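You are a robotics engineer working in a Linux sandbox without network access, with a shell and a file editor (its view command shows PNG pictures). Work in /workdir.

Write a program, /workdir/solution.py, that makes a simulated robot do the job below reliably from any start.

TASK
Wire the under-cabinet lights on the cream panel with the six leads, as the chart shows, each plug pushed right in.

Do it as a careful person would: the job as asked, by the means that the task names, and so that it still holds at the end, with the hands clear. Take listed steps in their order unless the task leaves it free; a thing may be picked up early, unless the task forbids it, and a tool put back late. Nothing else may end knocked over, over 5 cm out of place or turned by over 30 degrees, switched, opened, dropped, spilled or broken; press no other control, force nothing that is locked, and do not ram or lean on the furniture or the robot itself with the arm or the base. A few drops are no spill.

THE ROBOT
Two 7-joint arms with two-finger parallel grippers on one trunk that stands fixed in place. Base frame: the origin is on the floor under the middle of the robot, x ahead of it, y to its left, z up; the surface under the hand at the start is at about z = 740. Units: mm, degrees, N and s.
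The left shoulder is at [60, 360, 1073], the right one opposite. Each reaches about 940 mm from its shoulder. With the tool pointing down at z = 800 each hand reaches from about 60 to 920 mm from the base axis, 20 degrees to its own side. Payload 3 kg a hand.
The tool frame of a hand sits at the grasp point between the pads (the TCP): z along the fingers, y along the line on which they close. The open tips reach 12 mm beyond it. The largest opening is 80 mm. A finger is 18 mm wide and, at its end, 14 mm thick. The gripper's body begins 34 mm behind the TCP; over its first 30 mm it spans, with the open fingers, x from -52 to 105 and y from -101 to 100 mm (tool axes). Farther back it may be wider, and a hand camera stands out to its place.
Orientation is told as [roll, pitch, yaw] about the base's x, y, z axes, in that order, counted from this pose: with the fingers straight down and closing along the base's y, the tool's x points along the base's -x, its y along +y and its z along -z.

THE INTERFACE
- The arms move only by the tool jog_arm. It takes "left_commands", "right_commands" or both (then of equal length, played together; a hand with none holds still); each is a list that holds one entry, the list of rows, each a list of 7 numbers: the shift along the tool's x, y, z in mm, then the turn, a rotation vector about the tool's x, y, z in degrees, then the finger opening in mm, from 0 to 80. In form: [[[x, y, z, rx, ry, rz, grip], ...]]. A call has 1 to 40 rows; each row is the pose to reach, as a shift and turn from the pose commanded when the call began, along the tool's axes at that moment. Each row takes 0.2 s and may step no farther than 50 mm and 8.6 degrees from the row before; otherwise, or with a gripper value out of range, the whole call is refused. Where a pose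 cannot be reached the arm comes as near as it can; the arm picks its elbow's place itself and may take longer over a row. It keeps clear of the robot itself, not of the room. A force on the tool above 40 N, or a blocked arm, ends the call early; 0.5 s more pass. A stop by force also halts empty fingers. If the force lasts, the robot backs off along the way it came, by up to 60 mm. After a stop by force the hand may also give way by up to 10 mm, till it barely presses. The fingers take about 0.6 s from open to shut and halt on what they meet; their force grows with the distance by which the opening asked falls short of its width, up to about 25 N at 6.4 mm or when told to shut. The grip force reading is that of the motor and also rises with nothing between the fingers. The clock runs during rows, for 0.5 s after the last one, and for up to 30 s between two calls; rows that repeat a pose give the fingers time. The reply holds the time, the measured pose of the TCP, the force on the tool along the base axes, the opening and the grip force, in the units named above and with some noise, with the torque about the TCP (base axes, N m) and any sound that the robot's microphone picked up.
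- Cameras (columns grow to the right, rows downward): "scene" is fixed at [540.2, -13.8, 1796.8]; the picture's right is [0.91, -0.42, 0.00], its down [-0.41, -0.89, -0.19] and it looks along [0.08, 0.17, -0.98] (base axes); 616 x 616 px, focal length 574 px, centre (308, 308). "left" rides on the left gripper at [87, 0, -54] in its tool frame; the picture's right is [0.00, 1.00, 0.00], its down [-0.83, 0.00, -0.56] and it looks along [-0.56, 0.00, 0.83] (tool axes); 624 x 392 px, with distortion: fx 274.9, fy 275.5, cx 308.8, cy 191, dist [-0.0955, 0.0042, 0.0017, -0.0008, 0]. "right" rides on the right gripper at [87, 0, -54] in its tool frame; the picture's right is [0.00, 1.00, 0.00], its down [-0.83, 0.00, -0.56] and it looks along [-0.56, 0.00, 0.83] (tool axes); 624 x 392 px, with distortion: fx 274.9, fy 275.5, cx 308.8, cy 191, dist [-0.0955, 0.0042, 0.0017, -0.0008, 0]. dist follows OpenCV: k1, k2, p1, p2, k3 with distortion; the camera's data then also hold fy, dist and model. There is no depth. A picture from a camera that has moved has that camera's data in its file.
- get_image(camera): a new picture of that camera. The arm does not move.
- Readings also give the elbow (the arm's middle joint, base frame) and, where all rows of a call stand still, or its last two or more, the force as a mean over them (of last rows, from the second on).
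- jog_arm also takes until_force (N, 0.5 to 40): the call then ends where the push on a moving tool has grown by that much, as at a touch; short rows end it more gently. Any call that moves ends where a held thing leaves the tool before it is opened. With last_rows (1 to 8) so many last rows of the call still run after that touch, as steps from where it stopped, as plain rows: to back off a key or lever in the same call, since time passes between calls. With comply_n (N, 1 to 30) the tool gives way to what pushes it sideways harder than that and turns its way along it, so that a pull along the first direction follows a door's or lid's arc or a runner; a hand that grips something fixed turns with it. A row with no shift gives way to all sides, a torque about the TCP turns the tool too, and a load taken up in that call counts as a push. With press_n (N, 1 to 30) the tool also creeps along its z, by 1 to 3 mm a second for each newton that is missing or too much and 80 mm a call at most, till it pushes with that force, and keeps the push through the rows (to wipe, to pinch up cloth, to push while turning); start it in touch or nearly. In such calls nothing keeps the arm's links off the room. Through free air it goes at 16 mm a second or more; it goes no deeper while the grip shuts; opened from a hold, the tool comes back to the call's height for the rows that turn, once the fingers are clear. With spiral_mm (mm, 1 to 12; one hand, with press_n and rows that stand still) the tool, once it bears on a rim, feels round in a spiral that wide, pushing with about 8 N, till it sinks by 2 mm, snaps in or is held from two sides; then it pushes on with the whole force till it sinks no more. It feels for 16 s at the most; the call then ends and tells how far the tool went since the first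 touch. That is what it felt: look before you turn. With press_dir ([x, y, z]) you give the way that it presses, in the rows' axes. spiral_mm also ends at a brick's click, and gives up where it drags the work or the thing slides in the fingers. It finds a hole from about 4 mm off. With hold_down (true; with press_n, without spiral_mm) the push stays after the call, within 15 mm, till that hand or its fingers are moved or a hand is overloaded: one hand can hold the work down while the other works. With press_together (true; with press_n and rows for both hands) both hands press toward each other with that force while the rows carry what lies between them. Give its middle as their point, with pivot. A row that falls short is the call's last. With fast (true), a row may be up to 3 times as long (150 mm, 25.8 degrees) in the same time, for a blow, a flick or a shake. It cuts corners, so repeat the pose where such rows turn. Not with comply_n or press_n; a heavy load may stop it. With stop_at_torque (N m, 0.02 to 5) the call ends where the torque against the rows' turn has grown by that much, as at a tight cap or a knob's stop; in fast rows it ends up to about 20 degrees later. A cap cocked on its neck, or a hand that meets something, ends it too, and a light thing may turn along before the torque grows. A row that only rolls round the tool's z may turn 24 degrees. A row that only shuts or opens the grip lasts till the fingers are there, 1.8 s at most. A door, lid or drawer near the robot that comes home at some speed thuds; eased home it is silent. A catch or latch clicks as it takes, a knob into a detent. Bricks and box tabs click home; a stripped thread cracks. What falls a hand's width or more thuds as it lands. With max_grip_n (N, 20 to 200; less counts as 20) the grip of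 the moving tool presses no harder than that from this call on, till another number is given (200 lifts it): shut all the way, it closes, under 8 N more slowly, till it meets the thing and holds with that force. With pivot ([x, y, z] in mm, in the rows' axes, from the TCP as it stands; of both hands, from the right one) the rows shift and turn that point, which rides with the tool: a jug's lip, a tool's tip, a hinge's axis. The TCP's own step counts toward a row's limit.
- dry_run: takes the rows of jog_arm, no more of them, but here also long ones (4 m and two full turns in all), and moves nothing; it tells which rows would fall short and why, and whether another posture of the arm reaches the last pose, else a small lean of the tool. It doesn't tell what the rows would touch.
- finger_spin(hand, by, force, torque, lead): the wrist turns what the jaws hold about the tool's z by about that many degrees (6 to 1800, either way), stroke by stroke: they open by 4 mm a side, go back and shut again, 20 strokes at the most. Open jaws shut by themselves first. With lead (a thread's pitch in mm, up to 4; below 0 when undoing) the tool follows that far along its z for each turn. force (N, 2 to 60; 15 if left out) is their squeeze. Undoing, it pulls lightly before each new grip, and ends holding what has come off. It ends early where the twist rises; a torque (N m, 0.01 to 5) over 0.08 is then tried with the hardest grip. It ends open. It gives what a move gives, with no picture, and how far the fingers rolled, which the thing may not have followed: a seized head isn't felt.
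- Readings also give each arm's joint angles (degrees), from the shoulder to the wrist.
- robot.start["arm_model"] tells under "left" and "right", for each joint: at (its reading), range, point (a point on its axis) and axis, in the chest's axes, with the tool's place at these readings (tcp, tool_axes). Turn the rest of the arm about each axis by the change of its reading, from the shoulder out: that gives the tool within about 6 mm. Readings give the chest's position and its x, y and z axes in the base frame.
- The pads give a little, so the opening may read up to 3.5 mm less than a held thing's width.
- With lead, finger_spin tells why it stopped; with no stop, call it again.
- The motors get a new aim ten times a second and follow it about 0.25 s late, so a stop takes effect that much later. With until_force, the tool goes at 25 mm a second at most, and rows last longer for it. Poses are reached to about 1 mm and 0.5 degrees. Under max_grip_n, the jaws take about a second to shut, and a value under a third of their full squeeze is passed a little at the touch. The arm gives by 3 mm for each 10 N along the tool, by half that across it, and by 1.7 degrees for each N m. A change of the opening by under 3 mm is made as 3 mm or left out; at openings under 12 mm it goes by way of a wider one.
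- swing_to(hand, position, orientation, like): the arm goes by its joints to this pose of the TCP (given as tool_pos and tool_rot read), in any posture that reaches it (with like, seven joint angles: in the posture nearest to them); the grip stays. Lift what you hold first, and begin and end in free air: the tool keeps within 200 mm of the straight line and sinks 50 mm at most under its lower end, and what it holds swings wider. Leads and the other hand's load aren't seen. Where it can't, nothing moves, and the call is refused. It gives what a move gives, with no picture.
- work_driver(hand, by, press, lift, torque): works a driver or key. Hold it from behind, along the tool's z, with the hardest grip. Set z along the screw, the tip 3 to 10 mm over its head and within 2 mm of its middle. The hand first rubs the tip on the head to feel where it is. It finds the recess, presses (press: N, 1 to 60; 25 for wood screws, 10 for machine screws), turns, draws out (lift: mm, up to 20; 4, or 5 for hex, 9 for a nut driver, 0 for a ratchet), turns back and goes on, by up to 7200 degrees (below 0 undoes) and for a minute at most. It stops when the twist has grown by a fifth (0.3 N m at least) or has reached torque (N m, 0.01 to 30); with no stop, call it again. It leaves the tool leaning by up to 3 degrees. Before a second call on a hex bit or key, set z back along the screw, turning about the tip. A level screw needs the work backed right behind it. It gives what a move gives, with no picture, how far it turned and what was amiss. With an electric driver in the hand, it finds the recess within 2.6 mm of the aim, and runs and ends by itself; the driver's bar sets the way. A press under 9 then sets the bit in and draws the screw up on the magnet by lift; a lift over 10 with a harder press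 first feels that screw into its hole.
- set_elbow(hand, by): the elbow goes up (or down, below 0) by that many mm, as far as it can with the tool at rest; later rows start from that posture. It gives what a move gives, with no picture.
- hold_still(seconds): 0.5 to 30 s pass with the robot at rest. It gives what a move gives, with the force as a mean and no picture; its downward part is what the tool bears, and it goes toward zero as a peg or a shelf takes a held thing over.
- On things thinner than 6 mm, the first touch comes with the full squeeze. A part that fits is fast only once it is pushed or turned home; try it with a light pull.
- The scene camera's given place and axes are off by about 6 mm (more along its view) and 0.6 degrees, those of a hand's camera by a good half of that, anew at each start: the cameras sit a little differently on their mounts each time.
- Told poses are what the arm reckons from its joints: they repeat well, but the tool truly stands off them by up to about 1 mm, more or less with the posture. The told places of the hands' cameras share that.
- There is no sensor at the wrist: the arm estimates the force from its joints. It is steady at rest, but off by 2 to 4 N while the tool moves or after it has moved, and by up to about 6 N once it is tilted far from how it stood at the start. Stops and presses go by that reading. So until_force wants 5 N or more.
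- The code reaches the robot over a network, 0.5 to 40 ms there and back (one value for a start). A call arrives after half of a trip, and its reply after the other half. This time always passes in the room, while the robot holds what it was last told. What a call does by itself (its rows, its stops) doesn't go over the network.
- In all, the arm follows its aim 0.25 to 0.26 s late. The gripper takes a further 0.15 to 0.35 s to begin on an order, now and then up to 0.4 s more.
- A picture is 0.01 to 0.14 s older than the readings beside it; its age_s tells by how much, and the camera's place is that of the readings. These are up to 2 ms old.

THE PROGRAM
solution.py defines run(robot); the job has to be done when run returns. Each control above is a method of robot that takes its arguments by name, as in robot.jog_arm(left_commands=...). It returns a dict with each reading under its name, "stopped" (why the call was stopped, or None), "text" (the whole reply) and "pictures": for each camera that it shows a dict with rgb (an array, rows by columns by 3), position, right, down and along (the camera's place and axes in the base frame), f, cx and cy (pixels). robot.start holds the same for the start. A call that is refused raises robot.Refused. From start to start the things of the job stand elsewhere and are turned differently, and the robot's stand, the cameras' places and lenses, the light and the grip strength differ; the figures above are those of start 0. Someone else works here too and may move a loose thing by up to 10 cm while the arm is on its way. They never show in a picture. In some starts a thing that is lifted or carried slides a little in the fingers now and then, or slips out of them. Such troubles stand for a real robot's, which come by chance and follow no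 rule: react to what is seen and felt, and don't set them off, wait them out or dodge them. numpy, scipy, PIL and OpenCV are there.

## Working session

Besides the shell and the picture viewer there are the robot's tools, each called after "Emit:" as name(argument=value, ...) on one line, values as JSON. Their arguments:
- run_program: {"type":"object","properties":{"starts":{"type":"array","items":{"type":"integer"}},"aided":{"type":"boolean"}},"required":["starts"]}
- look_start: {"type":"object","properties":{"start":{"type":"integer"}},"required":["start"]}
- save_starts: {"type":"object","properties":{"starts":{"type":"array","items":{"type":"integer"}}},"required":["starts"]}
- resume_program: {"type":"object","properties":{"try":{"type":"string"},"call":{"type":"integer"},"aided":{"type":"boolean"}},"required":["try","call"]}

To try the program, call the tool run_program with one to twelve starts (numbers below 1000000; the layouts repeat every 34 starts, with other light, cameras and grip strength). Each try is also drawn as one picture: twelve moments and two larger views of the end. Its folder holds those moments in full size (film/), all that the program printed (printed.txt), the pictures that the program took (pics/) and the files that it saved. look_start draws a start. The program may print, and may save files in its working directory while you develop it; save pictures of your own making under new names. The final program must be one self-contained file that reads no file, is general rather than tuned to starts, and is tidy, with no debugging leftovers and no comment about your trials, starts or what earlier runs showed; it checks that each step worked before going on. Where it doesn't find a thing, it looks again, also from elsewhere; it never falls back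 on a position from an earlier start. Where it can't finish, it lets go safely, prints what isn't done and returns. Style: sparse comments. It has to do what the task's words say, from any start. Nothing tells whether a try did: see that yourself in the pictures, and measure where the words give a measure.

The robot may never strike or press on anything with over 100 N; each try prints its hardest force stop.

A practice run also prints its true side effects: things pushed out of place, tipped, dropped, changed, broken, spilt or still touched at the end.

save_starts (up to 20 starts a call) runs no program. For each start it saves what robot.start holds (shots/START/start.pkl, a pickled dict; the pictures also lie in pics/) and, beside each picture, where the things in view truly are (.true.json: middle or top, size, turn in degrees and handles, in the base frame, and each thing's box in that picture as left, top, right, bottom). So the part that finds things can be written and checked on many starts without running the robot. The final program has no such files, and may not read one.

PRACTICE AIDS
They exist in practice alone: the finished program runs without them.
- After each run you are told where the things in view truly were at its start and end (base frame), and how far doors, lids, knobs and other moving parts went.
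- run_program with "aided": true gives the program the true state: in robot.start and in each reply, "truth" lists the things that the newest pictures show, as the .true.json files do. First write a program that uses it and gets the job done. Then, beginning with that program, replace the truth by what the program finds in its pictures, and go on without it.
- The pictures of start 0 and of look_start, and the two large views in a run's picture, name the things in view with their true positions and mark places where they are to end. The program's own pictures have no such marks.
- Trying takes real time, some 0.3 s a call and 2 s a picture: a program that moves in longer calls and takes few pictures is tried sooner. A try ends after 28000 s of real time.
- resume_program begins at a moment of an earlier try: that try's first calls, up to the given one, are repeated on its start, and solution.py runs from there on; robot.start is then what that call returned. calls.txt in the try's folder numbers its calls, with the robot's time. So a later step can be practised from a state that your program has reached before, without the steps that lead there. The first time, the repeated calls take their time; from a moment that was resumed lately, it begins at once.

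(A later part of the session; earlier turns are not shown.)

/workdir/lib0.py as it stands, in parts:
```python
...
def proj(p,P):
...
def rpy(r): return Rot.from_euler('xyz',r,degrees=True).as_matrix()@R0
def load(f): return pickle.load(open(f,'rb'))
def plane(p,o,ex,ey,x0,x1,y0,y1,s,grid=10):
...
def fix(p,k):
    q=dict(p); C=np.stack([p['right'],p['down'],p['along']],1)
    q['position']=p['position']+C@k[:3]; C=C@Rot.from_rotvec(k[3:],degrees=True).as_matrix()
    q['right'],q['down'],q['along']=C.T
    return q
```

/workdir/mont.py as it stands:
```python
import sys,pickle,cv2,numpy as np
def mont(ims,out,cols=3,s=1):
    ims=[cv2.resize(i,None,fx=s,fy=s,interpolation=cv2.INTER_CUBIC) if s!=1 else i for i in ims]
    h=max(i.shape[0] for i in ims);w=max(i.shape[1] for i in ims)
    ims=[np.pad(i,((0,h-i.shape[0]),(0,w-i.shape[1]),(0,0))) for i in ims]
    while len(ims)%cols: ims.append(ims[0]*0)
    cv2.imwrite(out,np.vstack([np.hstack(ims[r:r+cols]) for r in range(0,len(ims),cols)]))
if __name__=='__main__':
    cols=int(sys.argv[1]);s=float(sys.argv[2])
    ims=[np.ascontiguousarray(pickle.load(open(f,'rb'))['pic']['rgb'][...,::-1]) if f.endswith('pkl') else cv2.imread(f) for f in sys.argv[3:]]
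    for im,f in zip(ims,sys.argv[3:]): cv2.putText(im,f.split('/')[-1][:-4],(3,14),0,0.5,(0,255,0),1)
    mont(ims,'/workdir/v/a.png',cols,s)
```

```bash
cd /workdir; cat ba0.py; cat ex6.py; cat ex4.py; ls runs/*; cat shots/0/pics/000_scene.true.json | head -150
```

```text
from lib0 import *
from scipy.optimize import least_squares
import sys
S={'drv':[820,398,782],'din':[820,305,778],'dse':[820,263,778],'dout':[820,220,778],'sin':[820,133,778],'A':[820,92,778],'B':[820,52,778],'C':[820,12,778],'brass':[818,-58,778],'black':[762,-134,778],'bar':[752,108,778],'sen':[753,398,778]}
names=list(S); X=np.array([S[k] for k in names],float)
V=[]
for i in range(6,32):
    d=load(f'runs/005_start0/a{i}.pkl'); h='right' if i<19 else 'left'
    V.append((h,d['pic'],rpy(d[h+'_tool_rot']),np.array(d[h+'_tool_pos'])))
def cam(v,e):
    h,p,R,t=v; k=e[:6] if h=='left' else e[6:]
    q=dict(p); C=np.stack([p['right'],p['down'],p['along']],1)
    q['position']=p['position']+C@k[:3]; C=C@Rot.from_rotvec(k[3:],degrees=True).as_matrix()
    q['right'],q['down'],q['along']=C.T
    return q
def detect(q,P,w):
    s=4
    uv=proj(q,P)
    if (P-q['position'])@q['along']<30 or not(10<uv[0]<614 and 10<uv[1]<382) or np.linalg.norm(P-q['position'])>260: return None
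    im=plane(q,P,[1,0,0],[0,1,0],-14,14,-16,16,s,0).astype(np.float32).max(2)
    bg=np.median(im); lo=cv2.GaussianBlur(im,(0,0),2).min()
    if lo>0.6*bg: return None
    n,l,st,c=cv2.connectedComponentsWithStats((im<(bg+lo)/2).astype(np.uint8))
    best=None
    for k in range(1,n):
        x,y,ww,hh,a=st[k]
        if x==0 or y==0 or x+ww==im.shape[1] or y+hh==im.shape[0]: continue
        o=c[k]/s-[14,16]
        if a/(ww*hh)<0.62 or a<60 or np.hypot(*o)>w: continue
        if best is None or np.hypot(*o)<best[0]: best=(np.hypot(*o),o,ww/s,hh/s,a/s/s)
    if best: return proj(q,P+[*best[1],0]),best[2:]
e=np.zeros(12)
for it,w in enumerate([10,8,5,3,2]):
    O=[]
    for i,v in enumerate(V):
        q=cam(v,e)
        for j in range(12):
            r=detect(q,X[j],w)
            if r: O.append((i,j,r[0],r[1]))
    def res(x):
        cs=[cam(v,x[:12]) for v in V]; P=x[12:].reshape(-1,3)
        return np.r_[np.concatenate([proj(cs[i],P[j])-u for i,j,u,_ in O]),x[:12]/np.array([3,3,3,.35,.35,.35]*2)*.3]
    r=least_squares(res,np.r_[e,X.ravel()],loss='soft_l1',f_scale=0.5)
    e=r.x[:12];X=r.x[12:].reshape(-1,3)
    print(len(O),np.median(abs(r.fun)),np.std(r.fun),e)
for j,k in enumerate(names): print(k,X[j],sum(o[1]==j for o in O),np.median([o[3] for o in O if o[1]==j],0))
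R=r.fun[:-12].reshape(-1,2)
for i in range(len(V)): print(i,V[i][0],V[i][3],np.mean([R[n] for n,o in enumerate(O) if o[0]==i],0),sum(o[0]==i for o in O))
pickle.dump((e,X),open('ba0.pkl','wb'))
def run(robot):
    b=B(robot)
    t0=time.time(); print('wall',t0)
    b.move('right',[500,-250,1000],rpy([0,0,0]))
    b.move('left',[780,200,900],rpy([0,-20,0]))
    def j(rows):
        r=robot.jog_arm(left_commands=[[list(x)+[80] for x in rows]]); b.last=r
        print(rows[-1],len(rows),r['left_tool_pos'],r['left_tool_rot'],r['left_contact_force'])
    z=[0]*6
    j([z]);j([z]);j([z]*3)
    for k in range(3):
        j([[0,1,0,0,0,0]]);j([z]);j([[0,-1,0,0,0,0]]);j([z])
    for k in range(2):
        j([[0,.3,0,0,0,0]]);j([[0,-.3,0,0,0,0]])
    for k in range(2):
        j([[0,20,0,0,0,0]]);j([z]);j([[0,-20,0,0,0,0]]);j([z])
    k=0
    for tgt,yaw,pitch,d in [([790,230,778],0,0,200),([790,180,778],-90,-30,170),([790,100,778],-90,50,170),([790,330,778],0,-30,170),([790,330,778],90,40,170),([790,330,778],30,20,170),([650,345,754],0,20,260)]:
        R=rpy([0,pitch,yaw]); p=np.array(tgt)-R@(CAMP+CAMR[:,2]*d)
        p[2]=max(p[2],850)
        b.move('left',p,R,hold=1); b.pic('left',f'a{k}'); k+=1
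        print(b.last['left_joint angles'])
    b.move('left',[500,450,1000],rpy([0,0,0]))
    for tgt,yaw,pitch,d in [([790,-20,778],0,-10,200),([790,0,778],90,-30,170),([790,-60,778],90,45,170),([790,-30,778],0,-30,170),([780,-30,778],-70,20,170),([650,-85,754],0,20,260)]:
        R=rpy([0,pitch,yaw]); p=np.array(tgt)-R@(CAMP+CAMR[:,2]*d)
        p[2]=max(p[2],850)
        b.move('right',p,R,hold=1); b.pic('right',f'a{k}'); k+=1
        print(b.last['right_joint angles'])
    print('wall',time.time(),time.time()-t0)
def run(robot):
    b=B(robot)
    b.move('right',[500,-250,950],rpy([0,0,0]))
    Rg=grasp_R([0,1,0],[0,0,1],38); pg=np.array([674,70.5,764.5])
    b.move('left',[640,200,900],rpy([0,0,-90]),grip=30)
    b.move('left',pg+[0,0,60],Rg,hold=2)
    b.pic('left','a0')
    b.move('left',pg+[0,0,20],Rg,hold=2); b.pic('left','a1')
    b.move('left',pg,Rg,step=5,hold=2); b.move('left',pg,Rg,hold=1); b.pic('left','a2')
    b.move('left',pg,Rg,grip=0,hold=3); b.pic('left','a3')
    b.move('left',pg+[0,0,60],Rg,step=15); b.pic('left','a4'); b.pic('scene','s0')
    Ri=grasp_R([0,0,-1],[0,1,0],38)
    b.move('left',[720,40,880],Ri,step=15,turn=5); b.pic('left','a5'); b.pic('scene','s1')
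    p=np.array([815,55+10.5,775+22.])
    b.move('left',p+[0,0,50],Ri,step=15,hold=2); b.pic('left','a6')
    b.move('left',p+[0,0,15],Ri,step=10,hold=2); b.move('left',p+[0,0,15],Ri,hold=2); b.pic('left','a7')
    b.move('right',*look([815,55,795],[1,1,-0.5],[0,0,1],170)); b.pic('right','b0'); b.pic('scene','s2')
    for z in (11,9,7,5,3,1,-1,-3):
        r=b.move('left',p+[0,0,z],Ri,hold=3)
        if r['left_contact_force'][2]>15: break
    b.pic('right','b1'); b.pic('left','a8')
runs/003_start0:
a0.pkl
calls.txt
film
film.png
pics
printed.txt
solution.py

runs/004_start0:
a0.pkl
a1.pkl
a10.pkl
a2.pkl
a3.pkl
a4.pkl
a5.pkl
a6.pkl
a7.pkl
a8.pkl
a9.pkl
calls.txt
film
film.png
pics
printed.txt
solution.py

runs/005_start0:
a0.pkl
a1.pkl
a10.pkl
a11.pkl
a12.pkl
a13.pkl
a14.pkl
a15.pkl
a16.pkl
a17.pkl
a18.pkl
a19.pkl
a2.pkl
a20.pkl
a21.pkl
a22.pkl
a23.pkl
a24.pkl
a25.pkl
a26.pkl
a27.pkl
a28.pkl
a29.pkl
a3.pkl
a30.pkl
a31.pkl
a4.pkl
a5.pkl
a6.pkl
a7.pkl
a8.pkl
a9.pkl
calls.txt
film
film.png
pics
printed.txt
solution.py

runs/006_start0:
calls.txt
film
film.png
pics
printed.txt
solution.py

runs/007_start0:
a0.pkl
a1.pkl
a2.pkl
a3.pkl
a4.pkl
a5.pkl
a6.pkl
a7.pkl
a8.pkl
b0.pkl
b1.pkl
calls.txt
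film
film.png
pics
printed.txt
s0.pkl
s1.pkl
s2.pkl
solution.py

runs/008_start0:
a10.pkl
a14.pkl
a15.pkl
a3.pkl
a31.pkl
a32.pkl
b10.pkl
b14.pkl
b15.pkl
b3.pkl
b30.pkl
b31.pkl
b32.pkl
b33.pkl
b34.pkl
calls.txt
film
film.png
pics
printed.txt
s0.pkl
solution.py

runs/009_start0:
a0.pkl
a1.pkl
a10.pkl
a11.pkl
a12.pkl
a2.pkl
a3.pkl
a4.pkl
a5.pkl
a6.pkl
a7.pkl
a8.pkl
a9.pkl
calls.txt
film
film.png
pics
printed.txt
solution.py

runs/009_start22:
a0.pkl
a1.pkl
a10.pkl
a11.pkl
a12.pkl
a2.pkl
a3.pkl
a4.pkl
a5.pkl
a6.pkl
a7.pkl
a8.pkl
a9.pkl
calls.txt
film
film.png
pics
printed.txt
solution.py

runs/009_start4:
film
film.png
pics
printed.txt
solution.py

runs/009_start8:
a0.pkl
a1.pkl
a10.pkl
a11.pkl
a12.pkl
a2.pkl
a3.pkl
a4.pkl
a5.pkl
a6.pkl
a7.pkl
a8.pkl
a9.pkl
calls.txt
film
film.png
pics
printed.txt
solution.py
{"time_s": 0.0, "things": [{"name": "red supply lead", "centre": [570.0, 345.0, 749.0], "corners": [[570.0, 490.0, 754.0], [570.0, 490.0, 754.0], [570.0, 200.0, 754.0], [570.0, 200.0, 754.0]], "top_z": 754.0, "box": [209, 171, 272, 305]}, {"name": "red supply plug", "centre": [570.0, 511.0, 754.0], "size": [16.0, 12.0, 44.0], "yaw": -75.0, "tilt": 90, "foot_top_z": [746.0, 762.0], "box": [200, 152, 211, 172]}, {"name": "red supply plug", "centre": [570.0, 179.0, 754.0], "size": [16.0, 12.0, 44.0], "yaw": -52.0, "tilt": 90, "foot_top_z": [746.0, 762.0], "box": [269, 305, 281, 327]}, {"name": "red supply lead", "centre": [622.0, 345.0, 749.0], "corners": [[622.0, 490.0, 754.0], [622.0, 490.0, 754.0], [622.0, 200.0, 754.0], [622.0, 200.0, 754.0]], "top_z": 754.0, "box": [234, 161, 297, 293]}, {"name": "red supply plug", "centre": [622.0, 511.0, 754.0], "size": [16.0, 12.0, 44.0], "yaw": -75.0, "tilt": 90, "foot_top_z": [746.0, 762.0], "box": [225, 142, 236, 162]}, {"name":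 "red supply plug", "centre": [622.0, 179.0, 754.0], "size": [16.0, 12.0, 44.0], "yaw": -53.0, "tilt": 90, "foot_top_z": [746.0, 762.0], "box": [295, 293, 307, 315]}, {"name": "grey sensor lead", "centre": [674.0, 345.0, 749.0], "corners": [[674.0, 490.0, 754.0], [674.0, 490.0, 754.0], [674.0, 200.0, 754.0], [674.0, 200.0, 754.0]], "top_z": 754.0, "box": [258, 150, 323, 282]}, {"name": "grey sensor plug", "centre": [674.0, 513.0, 754.0], "size": [16.0, 12.0, 48.0], "yaw": -79.0, "tilt": 90, "foot_top_z": [746.0, 762.0], "box": [249, 130, 260, 151]}, {"name": "grey sensor plug", "centre": [674.0, 177.0, 754.0], "size": [16.0, 12.0, 48.0], "yaw": -57.0, "tilt": 90, "foot_top_z": [746.0, 762.0], "box": [321, 282, 333, 305]}, {"name": "white lamp lead", "centre": [570.0, -85.0, 749.0], "corners": [[570.0, 60.0, 754.0], [570.0, 60.0, 754.0], [570.0, -230.0, 754.0], [570.0, -230.0, 754.0]], "top_z": 754.0, "box": [351, 493, 374, 530]}, {"name": "white lamp plug", "centre": [570.0, 80.0, 754.0], "size": [16.0, 12.0, 43.0], "yaw": -71.0, "tilt": 90, "foot_top_z": [746.0, 762.0]}, {"name": "white lamp plug", "centre": [570.0, -250.0, 754.0], "size": [16.0, 12.0, 43.0], "yaw": -59.0, "tilt": 90, "foot_top_z": [746.0, 762.0], "box": [372, 529, 386, 554]}, {"name": "white lamp lead", "centre": [622.0, -85.0, 749.0], "corners": [[622.0, 60.0, 754.0], [622.0, 60.0, 754.0], [622.0, -230.0, 754.0], [622.0, -230.0, 754.0]], "top_z": 754.0, "box": [328, 363, 401, 516]}, {"name": "white lamp plug", "centre": [622.0, 80.0, 754.0], "size": [16.0, 12.0, 43.0], "yaw": -71.0, "tilt": 90, "foot_top_z": [746.0, 762.0], "box": [318, 341, 331, 364]}, {"name": "white lamp plug", "centre": [622.0, -250.0, 754.0], "size": [16.0, 12.0, 43.0], "yaw": -59.0, "tilt": 90, "foot_top_z": [746.0, 762.0], "box":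 [399, 515, 413, 541]}, {"name": "white lamp lead", "centre": [674.0, -85.0, 749.0], "corners": [[674.0, 60.0, 754.0], [674.0, 60.0, 754.0], [674.0, -230.0, 754.0], [674.0, -230.0, 754.0]], "top_z": 754.0, "box": [354, 351, 428, 503]}]}
```

View /workdir/start0/pics/000_scene.png

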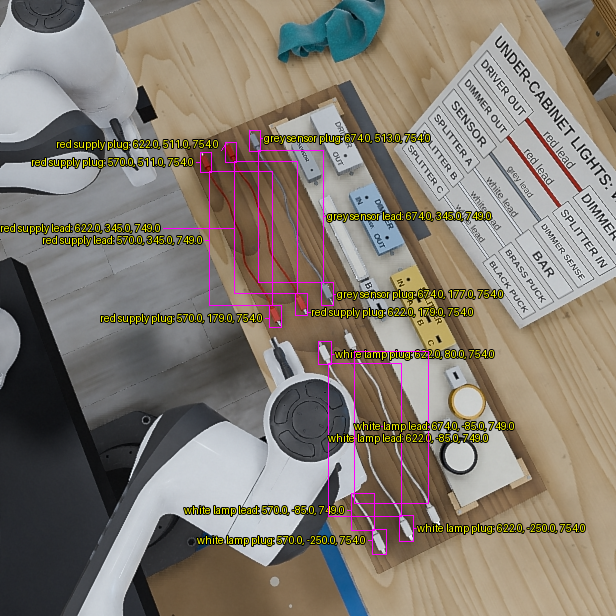

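```bash
cd /workdir; python3 mont.py 3 1 runs/009_start0/a{0,1,2,3,4,5,6,7,8,9,10,11}.pkl
```

```text
(no output)
```

View /workdir/v/a.png

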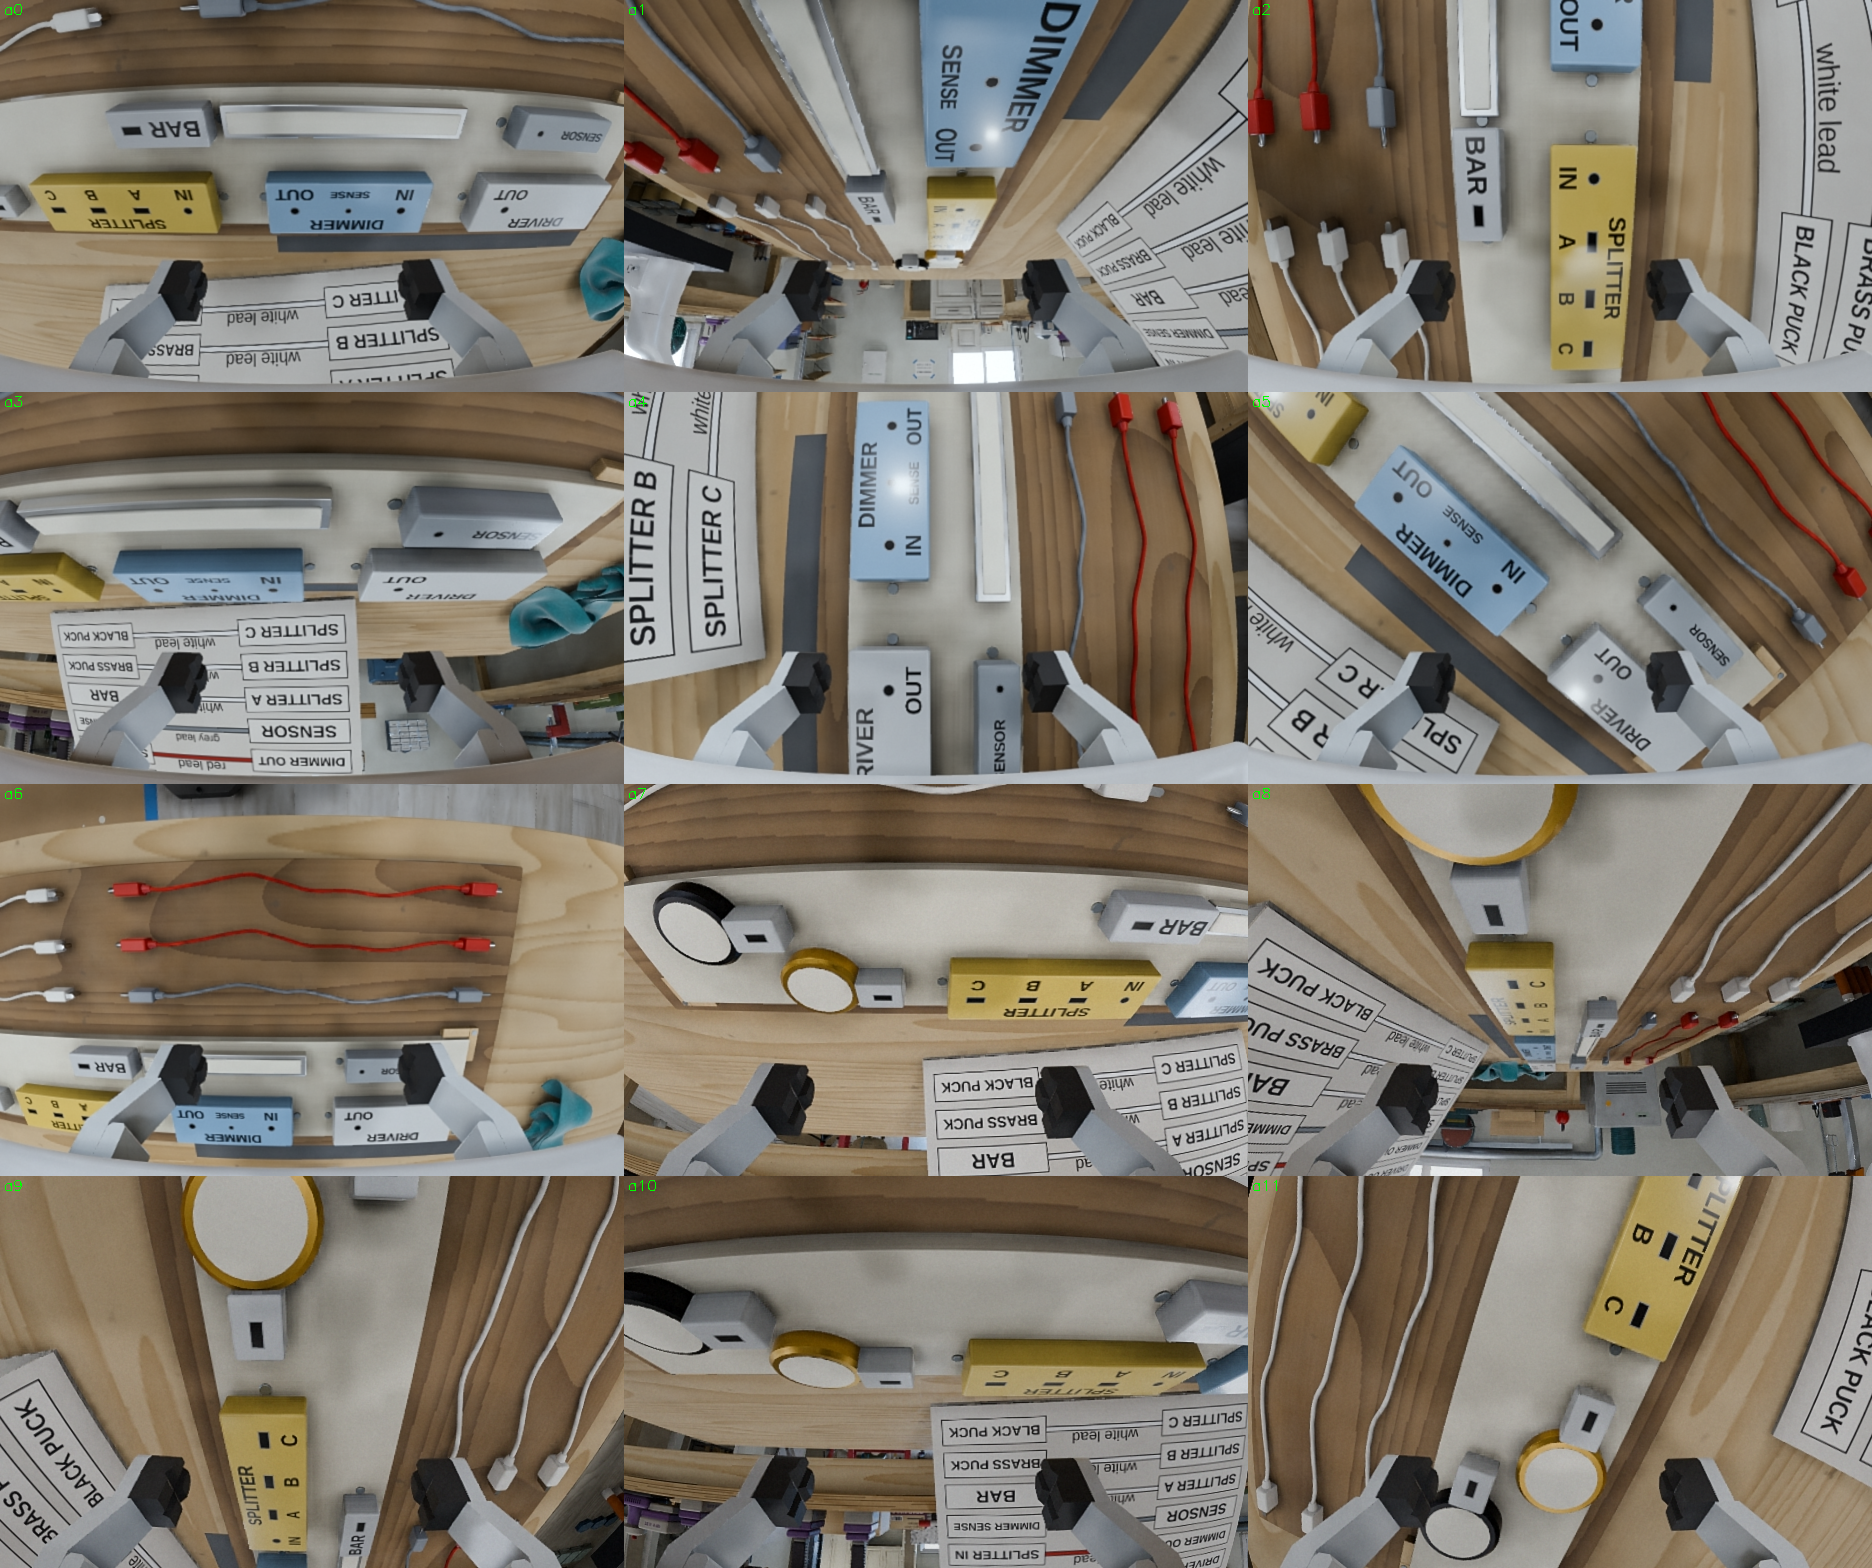

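```bash
cd /workdir; tail -30 runs/008_start0/printed.txt | cut -c1-400; echo; cat runs/009_start0/printed.txt | tail -40 | cut -c1-250; python3 -c "
import pickle
s=pickle.load(open('shots/0/start.pkl','rb'))
print(s.keys()); print(s['text'][:3000]); print(s['arm_model']); print({k:v for k,v in s['pictures']['left'].items() if k!='rgb'})"
```

```text
PRESS 20 {'spiral_mm': 4} [815.9, 66.8, 800.6] [-0.5, -40.6, -90.4] [-1.6, -3.2, 1.0] 34.6 stopped in row 5 (left hand): it sank and bears again, or is held from two sides; the commanded pose is now the measured one {'time_s': 34.6, "left joints allow a turn about the tool's z of": [130.0, -220.0], 'the left tool went since the first touch': [-1.1, 1.0, -8.5], 'heard': 'snap', 'stopped in row 5 (l
left -> [815.9  66.8 803.6] [  0. -38. -90.] got [815.7  65.6 801.2] [ -0.3 -38.1 -89.7] F [0.7, -4.9, -3.6] open 11.4 24.9 t 35.8 None [] real 2.0
left -> [815.9  66.8 806.6] [  0. -38. -90.] got [814.9  66.4 801.8] [  0.1 -37.7 -90.1] F [0.0, -5.7, -9.8] open 11.4 24.7 t 36.9 None [] real 2.1
left -> [815.9  66.8 809.6] [  0. -38. -90.] got [817.   67.1 813. ] [  0.1 -38.1 -90.2] F [-1.0, -5.0, -10.8] open 11.4 24.6 t 38.0 None [] real 2.4
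left -> [815.9  66.8 812.6] [  0. -38. -90.] got [816.5  67.  812.5] [  0.1 -38.1 -90.2] F [-0.8, -5.3, -11.1] open 11.4 25.8 t 39.2 None [] real 2.1
left -> [815.  68. 813.] [  0. -38. -90.] got [815.   67.3 813.3] [  0.2 -38.2 -90.2] F [-0.8, -5.8, -11.1] open 11.4 25.1 t 40.3 None [] real 2.1
left -> [815.  68. 803.] [  0. -38. -90.] got [813.9  66.7 805.3] [ -0.1 -38.  -89.6] F [-2.5, -7.5, -6.0] open 11.4 24.9 t 43.0 None [] real 5.2
PRESS 20 {'spiral_mm': 4} [813.2, 67.9, 800.9] [1.8, -37.5, -91.0] [-1.3, -1.4, -4.4] 49.6 stopped in row 5 (left hand): it sank and bears again, or is held from two sides; the commanded pose is now the measured one {'time_s': 49.6, "left joints allow a turn about the tool's z of": [140.0, -220.0], 'the left tool went since the first touch': [-2.3, 0.4, -0.5], 'stopped in row 5 (left hand)': 'it s
left -> [813.2  67.9 803.9] [  0. -38. -90.] got [813.1  68.  800.9] [  0.1 -37.8 -90. ] F [1.2, -1.6, -8.5] open 11.4 25.3 t 50.8 None [] real 2.0
left -> [813.2  67.9 806.9] [  0. -38. -90.] got [812.6  67.4 806.8] [ -0.2 -37.9 -89.8] F [-2.0, 0.0, -11.5] open 11.4 24.5 t 52.0 None [] real 2.0
left -> [813.2  67.9 809.9] [  0. -38. -90.] got [813.9  67.9 809.4] [ -0.1 -38.2 -90. ] F [-0.7, -0.9, -11.8] open 11.4 24.9 t 53.1 None [] real 2.2
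left -> [813.2  67.9 812.9] [  0. -38. -90.] got [812.9  68.3 815.8] [ -0.2 -38.2 -89.9] F [0.0, -2.2, -11.1] open 11.4 25.4 t 54.2 None [] real 2.5
left -> [813.5  63.5 813. ] [  0. -38. -90.] got [813.6  63.7 813.2] [ -0.1 -38.2 -90. ] F [0.2, -0.5, -11.5] open 11.4 24.8 t 55.4 None [] real 2.5
left -> [813.5  63.5 803. ] [  0. -38. -90.] got [813.3  63.6 807. ] [  0.3 -37.8 -90.4] F [-0.3, -2.6, -10.0] open 11.4 25.0 t 57.7 stopped in row 9 (left hand): the force on the tool changed by as much as was asked; the commanded pose now lies on the row's line, as far along as the tool got [] real 5.0
PRESS 20 {'spiral_mm': 4} [813.8, 74.9, 803.1] [-1.4, -39.0, -90.4] [-7.2, 0.7, -2.5] 74.8 None {'time_s': 74.8, "left joints allow a turn about the tool's z of": [130.0, -220.0], 'the left tool went since the first touch': [0.2, 11.2, -3.1]}
left -> [813.8  74.9 806.1] [  0. -38. -90.] got [813.7  74.1 803.6] [ -0.1 -38.  -90.2] F [-4.9, 0.8, -8.0] open 11.4 25.2 t 76.0 None [] real 2.2
left -> [813.8  74.9 809.1] [  0. -38. -90.] got [813.2  73.8 807.2] [ -0.1 -37.9 -89.8] F [-3.4, -1.1, -12.1] open 11.4 26.0 t 77.2 None [] real 2.0
left -> [813.8  74.9 812.1] [  0. -38. -90.] got [815.7  74.5 814. ] [  0.4 -38.  -90. ] F [-0.5, -4.0, -11.6] open 11.4 25.1 t 78.3 None [] real 2.2
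left -> [813.8  74.9 815.1] [  0. -38. -90.] got [814.   75.3 815.5] [  0.5 -38.3 -90.1] F [-0.1, -3.1, -10.7] open 11.4 25.3 t 79.4 None [] real 2.5
left -> [815.   65.5 813. ] [  0. -38. -90.] got [815.5  69.4 813.3] [ -0.2 -37.6 -90. ] F [-0.6, 3.7, -11.1] open 11.4 25.0 t 80.5 None [] real 3.2
left -> [815.   65.5 803. ] [  0. -38. -90.] got [816.1  69.2 812.5] [ -0.1 -37.4 -90. ] F [-0.8, -1.2, -11.4] open 11.4 24.6 t 81.6 stopped in row 3 (left hand): the force on the tool changed by as much as was asked; the commanded pose now lies on the row's line, as far along as the tool got [] real 2.3
PRESS 20 {'spiral_mm': 4} [813.4, 71.8, 804.3] [-1.1, -39.0, -91.7] [-2.0, -2.8, -5.3] 93.3 stopped in row 5 (left hand): it sank and bears again, or is held from two sides; the commanded pose is now the measured one {'time_s': 93.3, "left joints allow a turn about the tool's z of": [130.0, -220.0], 'the left tool went since the first touch': [-2.7, 2.6, -6.0], 'stopped in row 5 (left hand)': 'it 
PRESS 28 {} [813.9, 72.0, 803.8] [-1.2, -39.6, -91.6] [-12.0, 0.6, 17.2] 95.9 None {'time_s': 95.9, "left joints allow a turn about the tool's z of": [130.0, -220.0]}
left -> [813.9  72.  803.8] [ -1.2 -39.6 -91.6] got [814.   72.  803.7] [ -1.2 -39.6 -91.7] F [-11.8, 0.6, 16.9] open 11.4 25.2 t 97.0 None [] real 1.5
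left -> [814.   72.  803.7] [ -1.2 -39.6 -91.7] got [813.9  71.9 803.7] [ -1.2 -39.5 -91.6] F [-0.5, -1.8, 0.4] open 22.2 0.1 t 99.9 None [] real 3.1
left -> [815.45  97.3  834.56] [ -1.2 -39.5 -91.6] got [815.2  97.  821.9] [ -0.9 -39.  -91.7] F [-0.2, -1.8, -0.7] open 22.2 0.1 t 101.5 None [] real 0.8
right -> [ 600. -200.  950.] [0. 0. 0.] got [ 599.2 -200.7  949.1] [ 0.2 -0.1 -0.1] F [0.3, 0.3, -0.6] open 80.0 0.0 t 103.9 None [] real 1.6
left -> [700. 300. 950.] [ -1.2 -39.5 -91.6] got [699.6 300.1 950.7] [ -1.5 -39.7 -91.5] F [0.1, -2.5, -0.5] open 22.2 0.0 t 106.0 None [] real 1.4
right -> [ 680. -190.  880.] [0. 0. 0.] got [ 680.1 -190.3  880.4] [ 0.1  0.1 -0. ] F [-0.6, 0.2, 0.2] open 80.0 0.1 t 107.4 None [] real 0.8
right -> [ 680. -100.  900.] [ 0.  0. 60.] got [ 680.4 -100.   899.4] [-0.2  0.3 60. ] F [-0.1, 0.7, -1.1] open 80.0 0.2 t 109.7 None [] real 1.4

[0, 0.3, 0, 0, 0, 0] 1 [780.1, 200.0, 899.8] [0.0, -19.8, 0.1] [-0.2, -1.3, -0.5]
[0, -0.3, 0, 0, 0, 0] 1 [780.1, 199.9, 899.8] [0.0, -19.8, 0.1] [-0.2, -1.3, -0.5]
[0, 0.3, 0, 0, 0, 0] 1 [780.1, 200.0, 899.8] [0.0, -19.8, 0.1] [-0.2, -1.2, -0.5]
[0, -0.3, 0, 0, 0, 0] 1 [780.1, 200.0, 899.8] [0.0, -19.8, 0.1] [-0.2, -1.4, -0.6]
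[0, 20, 0, 0, 0, 0] 1 [779.4, 220.3, 899.7] [0.0, -19.8, 0.1] [0.4, -1.4, -1.6]
[0, 0, 0, 0, 0, 0] 1 [779.5, 219.8, 900.1] [0.0, -19.8, 0.1] [0.5, -1.6, -1.4]
[0, -20, 0, 0, 0, 0] 1 [780.0, 200.5, 900.1] [0.0, -19.8, 0.1] [0.6, -0.3, -1.3]
[0, 0, 0, 0, 0, 0] 1 [779.8, 199.4, 899.9] [0.0, -19.8, 0.1] [0.4, -0.2, -1.1]
[0, 20, 0, 0, 0, 0] 1 [779.8, 220.1, 900.2] [0.0, -19.8, 0.1] [-1.3, -1.3, -1.1]
[0, 0, 0, 0, 0, 0] 1 [779.8, 219.9, 900.0] [0.0, -19.8, 0.1] [-1.6, -1.2, -1.0]
[0, -20, 0, 0, 0, 0] 1 [779.4, 200.5, 900.3] [0.0, -19.8, 0.1] [0.8, -0.1, -1.1]
[0, 0, 0, 0, 0, 0] 1 [779.1, 200.1, 900.1] [0.0, -19.8, 0.1] [0.4, -0.5, -0.7]
left -> [764.56 230.   889.4 ] [0. 0. 0.] got [764.8 230.1 889.8] [-0.1 -0.3  0. ] F [1.4, -0.7, -1.1] open 80.0 0.0 t 28.4 None [] real 0.8
[2.5, 41.4, 10.1, 85.3, -8.2, 53.6, 14.9]
left -> [790.   230.72 850.  ] [  0. -30. -90.] got [790.3 230.8 849.8] [ -0.1 -30.  -90.2] F [0.1, -1.5, -0.4] open 80.0 0.0 t 31.9 None [] real 1.9
[-26.8, 60.2, 43.7, 79.4, -8.9, 50.2, -85.6]
left -> [790.    39.18 850.  ] [  0.  50. -90.] got [789.7 101.8 849.2] [  0.2  23.6 -89.8] F [-0.1, -0.7, -0.9] open 80.0 0.2 t 34.5 None [] real 1.5
[21.3, 77.0, 13.5, 27.0, -34.4, 88.3, -59.5]
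left -> [739.28 330.   850.  ] [  0. -30.   0.] got [739.  330.9 851.4] [  0.1 -30.   -0.1] F [0.8, -1.4, -1.3] open 80.0 0.0 t 38.4 None [] real 2.1
[2.4, 34.5, -1.9, 117.1, -14.4, -1.6, 15.6]
left -> [790.   379.09 850.  ] [ 0. 40. 90.] got [790.3 378.6 850.1] [ 0.2 40.  90. ] F [-1.0, -1.6, 0.0] open 80.0 0.0 t 42.3 None [] real 2.2
[-18.8, 54.7, 13.1, 71.9, 31.5, 66.0, 63.4]
left -> [808.67 340.78 862.3 ] [ 0. 20. 30.] got [803.9 349.7 859.6] [-1.9 24.1 42.6] F [0.3, -0.2, 1.2] open 80.0 0.1 t 44.5 None [] real 1.3
[-6.4, 77.2, 10.3, 23.5, 6.7, 96.9, 40.2]
left -> [649.47 345.   925.55] [ 0. 20.  0.] got [648.8 344.9 924.4] [-0.3 20.1 -0.1] F [0.7, -0.8, 0.7] open 80.0 0.0 t 46.9 None [] real 1.5
[-12.6, 28.9, 16.0, 98.9, -6.7, 73.5, 5.9]
left -> [ 500.  450. 1000.] [0. 0. 0.] got [ 499.2  449.4 1000.6] [ 0.  -0.3 -0.1] F [0.3, -0.2, -0.7] open 80.0 0.0 t 48.7 None [] real 1.0
right -> [745.6  -20.   883.29] [  0. -10.   0.] got [745.2 -20.  883.4] [ 0.1 -9.9  0. ] F [-0.4, -0.5, 1.0] open 80.0 0.1 t 51.6 None [] real 1.8
[28.1, 46.5, -1.3, 79.2, -4.9, 45.6, 30.4]
right -> [790.   -50.72 850.  ] [ -0. -30.  90.] got [790.2 -51.5 850.2] [  0.2 -29.9  90. ] F [-0.8, 0.5, -0.3] open 80.0 0.0 t 55.2 None [] real 2.0
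[-5.6, 63.9, 37.5, 67.8, -5.2, 47.6, -75.5]
right -> [790.    -4.83 850.  ] [-0. 45. 90.] got [789.9 -30.1 850.2] [-0.4  4.7 89.8] F [0.0, -0.1, -0.7] open 80.0 0.0 t 57.0 None [] real 1.3
[21.4, 76.3, 14.0, 27.8, -18.4, 78.6, -60.9]
right -> [739.28 -30.   850.  ] [  0. -30.   0.] got [739.1 -30.1 849.5] [  0.3 -29.8  -0. ] F [-1.3, 0.2, 1.9] open 80.0 0.0 t 60.6 None [] real 2.4
[44.8, 46.4, -20.7, 96.9, -3.8, 13.0, 37.0]
right -> [787.37 -50.26 862.3 ] [ -0.  20. -70.] got [787.3 -50.6 863.4] [ -0.2  20.  -70. ] F [-1.0, -0.8, 0.4] open 80.0 0.0 t 64.0 None [] real 2.0
[22.7, 63.4, -7.8, 50.4, 28.9, 69.6, 78.1]
right -> [649.47 -85.   925.55] [ 0. 20.  0.] got [648.5 -84.5 924.5] [ 0.  19.9  0. ] F [-0.7, 1.4, -1.1] open 80.0 0.1 t 66.8 None [] real 1.6
[24.7, 37.8, -2.3, 82.9, 9.1, 78.0, 19.2]
wall 1798677959.463183 45.55244565010071
dict_keys(['stopped', 'text', 'time_s', 'left_tool_pos', 'left_tool_rot', 'left_contact_force', 'left_torque', 'left_opening', 'left_finger_force', 'left_joint angles', 'left_elbow', 'right_tool_pos', 'right_tool_rot', 'right_contact_force', 'right_torque', 'right_opening', 'right_finger_force', 'right_joint angles', 'right_elbow', 'chest position', 'chest axes', 'pictures', 'arm_model'])
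time_s: 0.0
left_tool_pos: [475.3, 475.0, 989.6]
left_tool_rot: [0.0, 0.0, 0.0]
left_contact_force: [0.0, 0.0, 0.0]
left_torque: [0.0, 0.0, 0.0]
left_opening: 80.0
left_finger_force: 0.1
left_joint angles: [-17.7, -13.5, 2.2, 146.7, 0.7, 46.8, -16.0]
left_elbow: [67.1, 359.1, 1400.0]
right_tool_pos: [545.3, -15.1, 1012.9]
right_tool_rot: [0.0, 0.0, 0.0]
right_contact_force: [0.0, 0.0, 0.0]
right_torque: [0.0, 0.0, 0.0]
right_opening: 80.0
right_finger_force: 0.0
right_joint angles: [31.2, 11.3, 4.4, 112.8, -1.0, 55.9, 36.1]
right_elbow: [179.1, -280.9, 1366.9]
chest position: [-0.1, -0.1, 1073.0]
chest axes: [[1.0, 0.0, 0.0], [0.0, 1.0, 0.0], [0.0, 0.0, 1.0]]
{'left': {'at': [-17.68, -13.51, 2.22, 146.72, 0.71, 46.79, -16.01], 'range': [[-164.0, 164.0], [-99.0, 99.0], [-164.0, 164.0], [6.0, 174.0], [-164.0, 164.0], [-33.0, 179.0], [-209.0, 119.0]], 'point': [[60.0, 360.0, 0.0], [60.0, 360.0, 0.0], [-10.3, 337.6, 307.3], [67.0, 358.9, 326.5], [390.6, 450.6, 123.7], [390.6, 450.6, 123.7], [475.2, 474.9, 16.7]], 'axis': [[0.0, 0.0, -1.0], [-0.3037, 0.9528, 0.0], [0.2226, 0.071, -0.9723], [-0.2676, 0.9635, 0.0091], [-0.7005, -0.201, 0.6847], [-0.2758, 0.9612, 0.0], [0.0001, 0.0, 1.0]], 'slides': [False, False, False, False, False, False, False], 'tcp': [475.2, 474.9, -83.3], 'tool_axes': [[-1.0, 0.0001, 0.0001], [0.0001, 1.0, 0.0], [-0.0001, 0.0, -1.0]]}, 'right': {'at': [31.22, 11.32, 4.41, 112.8, -1.04, 55.9, 36.13], 'range': [[-164.0, 164.0], [-99.0, 99.0], [-164.0, 164.0], [6.0, 174.0], [-164.0, 164.0], [-33.0, 179.0], [-209.0, 119.0]], 'point': [[60.0, -360.0, 0.0], [60.0, -360.0, 0.0], [113.0, -327.8, 309.9], [178.7, -280.6, 293.7], [473.8, -67.0, 146.8], [473.8, -67.0, 146.8], [544.9, -15.1, 39.9]], 'axis': [[0.0, 0.0, 1.0], [-0.5184, 0.8551, 0.0], [0.1679, 0.1018, 0.9805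], [-0.5813, 0.8136, 0.0151], [0.669, 0.4883, -0.5604], [-0.5896, 0.8077, 0.0001], [0.0002, 0.0002, -1.0]], 'slides': [False, False, False, False, False, False, False], 'tcp': [545.0, -15.1, -60.1], 'tool_axes': [[-1.0, 0.0, -0.0002], [0.0, 1.0, 0.0002], [0.0002, 0.0002, -1.0]]}}
{'position': array([ 389. ,  474.8, 1043.3]), 'right': array([-7.0e-04,  1.0e+00, -1.3e-03]), 'down': array([0.8272, 0.0013, 0.5619]), 'along': array([ 5.619e-01, -7.000e-04, -8.272e-01]), 'f': 274.9, 'cx': 308.8, 'cy': 191.0, 'fy': 275.5, 'dist': array([-0.0955,  0.0042,  0.0017, -0.0008,  0.    ]), 'model': 'radial', 'age_s': 0.047}
```

```bash
cd /workdir; cat > ba1.py <<'E'
from lib0 import *
from scipy.optimize import least_squares
import sys
S={'drv':[815,400],'din':[815,308],'dse':[815,265],'dout':[815,222],'sin':[815,135],'A':[815,95],'B':[815,55],'C':[815,15],'brass':[813,-55],'black':[757,-130],'bar':[745,112],'sen':[745,400]}
names=list(S)
def detect(q,P,w):
    s=4
    uv=proj(q,P); d=P-q['position']
    if d@q['along']<30 or not(10<uv[0]<614 and 10<uv[1]<382) or np.linalg.norm(d)>260 or -d[2]<.4*np.linalg.norm(d): return None
    im=plane(q,P,[1,0,0],[0,1,0],-14,14,-16,16,s,0).astype(np.float32).max(2)
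    bg=np.median(im); lo=cv2.GaussianBlur(im,(0,0),2).min()
    if lo>0.6*bg: return None
    n,l,st,c=cv2.connectedComponentsWithStats((im<(bg+lo)/2).astype(np.uint8))
    best=None
    for k in range(1,n):
        x,y,ww,hh,a=st[k]
        if x==0 or y==0 or x+ww==im.shape[1] or y+hh==im.shape[0]: continue
        o=c[k]/s-[14,16]
        if a/(ww*hh)<0.62 or a<60 or np.hypot(*o)>w: continue
        if best is None or np.hypot(*o)<best[0]: best=(np.hypot(*o),o,ww/s,hh/s,a/s/s)
    if best: return proj(q,P+[*best[1],0]),best[2:]
for st in (0,8,22):
    X=np.array([S[k]+[778] for k in names],float)
    V=[]
    for i in range(13):
        d=load(f'runs/009_start{st}/a{i}.pkl'); h='left' if i<7 else 'right'
        V.append((h,d['pic'],rpy(d[h+'_tool_rot']),np.array(d[h+'_tool_pos'])))
    cam=lambda v,e: fix(v[1],e[:6] if v[0]=='left' else e[6:])
    e=np.zeros(12)
    for it,w in enumerate([10,8,5,3,2]):
        O=[]
        for i,v in enumerate(V):
            q=cam(v,e)
            for j in range(12):
                r=detect(q,X[j],w)
                if r: O.append((i,j,r[0],r[1]))
        X0=np.array([S[k]+[778] for k in names],float)
        def res(x):
            cs=[cam(v,x[:12]) for v in V]; P=x[12:].reshape(-1,3)
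            return np.r_[np.concatenate([proj(cs[i],P[j])-u for i,j,u,_ in O]),x[:12]/np.array([3,3,6,.35,.35,.35]*2)*.3,(P-X0).ravel()*(1 if it<2 else .02)]
        r=least_squares(res,np.r_[e,X.ravel()],loss='soft_l1',f_scale=0.5)
        e=r.x[:12];X=r.x[12:].reshape(-1,3)
    print(st,len(O),np.median(abs(r.fun[:2*len(O)])),np.std(r.fun[:2*len(O)]),e)
    for j,k in enumerate(names): print('  ',k,X[j]-X0[j],sum(o[1]==j for o in O),np.median([o[3] for o in O if o[1]==j],0))
    R=r.fun[:2*len(O)].reshape(-1,2)
    for i in range(len(V)):
        if any(o[0]==i for o in O): print('   v',i,np.mean([R[n] for n,o in enumerate(O) if o[0]==i],0),sum(o[0]==i for o in O),end=';')
    print()
    pickle.dump((e,X),open(f'ba1_{st}.pkl','wb'))
E
python3 ba1.py
```

```text
0 45 0.1363547564110945 0.36115934001691574 [ 1.37  2.46 -6.94 -0.38  0.58  0.33  3.73 -0.36 10.33 -0.18 -0.42 -0.2 ]
   drv [ 1.08  0.81 -2.23] 2 [ 5.5   6.12 25.69]
   din [ 0.79 -0.27  0.23] 4 [ 6.25  6.25 30.34]
   dse [ 0.59 -0.45  0.69] 3 [ 4.25  4.5  15.12]
   dout [ 0.31 -0.35  0.96] 5 [ 6.25  6.25 30.56]
   sin [ 0.15 -0.18  0.85] 3 [ 6.5   6.5  32.19]
   A [0.15 0.51 0.69] 4 [ 5.75 13.25 71.94]
   B [-0.28  0.13  1.12] 4 [ 6.   13.38 75.88]
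   C [-0.47  0.34  1.22] 5 [ 5.75 13.5  75.31]
   brass [-0.89  0.63  1.67] 4 [ 6.   13.5  75.59]
   black [-0.75  1.15  1.37] 3 [ 6.   13.5  75.88]
   bar [0.26 0.13 1.01] 4 [ 5.75 13.25 74.28]
   sen [0.95 0.1  0.68] 4 [ 4.12  4.38 13.81]
   v 0 [ 0.05 -0.02] 7;   v 1 [ 1.25 -0.08] 2;   v 2 [-0.22  0.14] 6;   v 3 [-0.11  0.05] 2;   v 4 [ 0.05 -0.22] 4;   v 5 [0.17 0.14] 5;   v 7 [-0.03  0.11] 7;   v 8 [-0.17 -0.32] 2;   v 9 [0.09 0.05] 5;   v 10 [-0.33  0.16] 1;   v 11 [ 0.1  -0.15] 4;
8 40 0.08366113518574991 0.18988511798962304 [-0.26  1.02  1.68 -0.15  0.28 -0.41  2.48  2.59 -5.68 -0.45  0.11 -0.29]
   drv [0.14 0.14 0.06] 1 [ 6.75  6.75 33.75]
   din [ 0.29 -0.29  1.19] 3 [ 6.25  6.5  30.69]
   dse [ 0.53 -0.47  1.23] 3 [ 4.25  4.5  15.44]
   dout [ 0.47 -0.5   1.08] 4 [ 6.38  6.5  31.53]
   sin [ 0.38 -0.71  1.65] 2 [ 6.62  6.5  31.66]
   A [0.39 0.13 1.98] 4 [ 5.5  12.62 63.75]
   B [0.29 0.04 2.35] 4 [ 5.38 13.   67.34]
   C [0.52 0.69 2.34] 5 [ 5.75 12.75 66.56]
   brass [0.79 1.76 2.12] 4 [ 5.62 13.   67.97]
   black [1.99 2.27 2.07] 3 [ 5.25 13.   65.62]
   bar [ 0.66 -0.74  2.02] 3 [ 5.75 13.25 72.  ]
   sen [-0.12 -0.44  1.49] 4 [ 4.    4.25 14.25]
   v 0 [0.07 0.08] 7;   v 1 [-0.17 -0.13] 1;   v 2 [ 0.04 -0.01] 6;   v 3 [0.12 0.05] 1;   v 4 [0.06 0.02] 4;   v 5 [-0.11 -0.04] 4;   v 7 [-0.14  0.05] 6;   v 8 [ 0.06 -0.11] 2;   v 9 [0.07 0.02] 4;   v 10 [ 0.4  -0.08] 1;   v 11 [-0.02  0.02] 4;
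22 42 0.21669467132541342 0.48802357088789255 [ 1.    0.15 -0.71  0.44  0.04 -0.09  2.43 -0.29  5.17 -0.4   0.23  0.38]
   drv [ 0.98  1.08 -0.75] 2 [ 5.38  5.75 22.69]
   din [0.72 0.12 0.37] 3 [ 5.75  6.   27.38]
   dse [0.31 0.04 0.75] 3 [ 4.25  4.25 13.94]
   dout [-0.    0.17  1.04] 5 [ 6.    6.   28.81]
   sin [ 0.11 -0.15  0.21] 3 [ 5.75  6.   26.  ]
   A [-0.23  0.4   0.65] 4 [ 5.62 13.12 65.62]
   B [-0.78  0.08  0.56] 4 [ 5.88 13.5  74.41]
   C [-1.27  0.08  0.22] 4 [ 5.88 13.5  74.62]
   brass [-2.62  0.11  1.06] 4 [ 6.   13.38 74.94]
   black [-3.51  1.2   0.23] 3 [ 6.   13.25 74.31]
   bar [-0.28  0.75  1.29] 3 [ 5.75 13.   68.56]
   sen [1.22 0.55 0.91] 4 [ 3.88  4.   12.56]
   v 0 [ 0.2 -0. ] 7;   v 1 [1.17 0.01] 2;   v 2 [-0.49  0.1 ] 6;   v 3 [0.41 0.29] 1;   v 4 [-0.07 -0.18] 4;   v 5 [-0.05 -0.07] 6;   v 7 [0.12 0.29] 6;   v 8 [ 0.48 -2.09] 1;   v 9 [-0.2   0.07] 4;   v 10 [-0.98 -0.02] 1;   v 11 [ 0.04 -0.1 ] 4;
```

```bash
cd /workdir; python3 mont.py 3 1 runs/007_start0/a{0,1,3,4,6,7,8}.pkl runs/008_start0/b{33,34}.pkl; cp v/a.png v/b.png; python3 mont.py 5 0.6 shots/{1,2,3,5,6,7,10,11,12,13}/pics/000_scene.png
```

```text
(no output)
```

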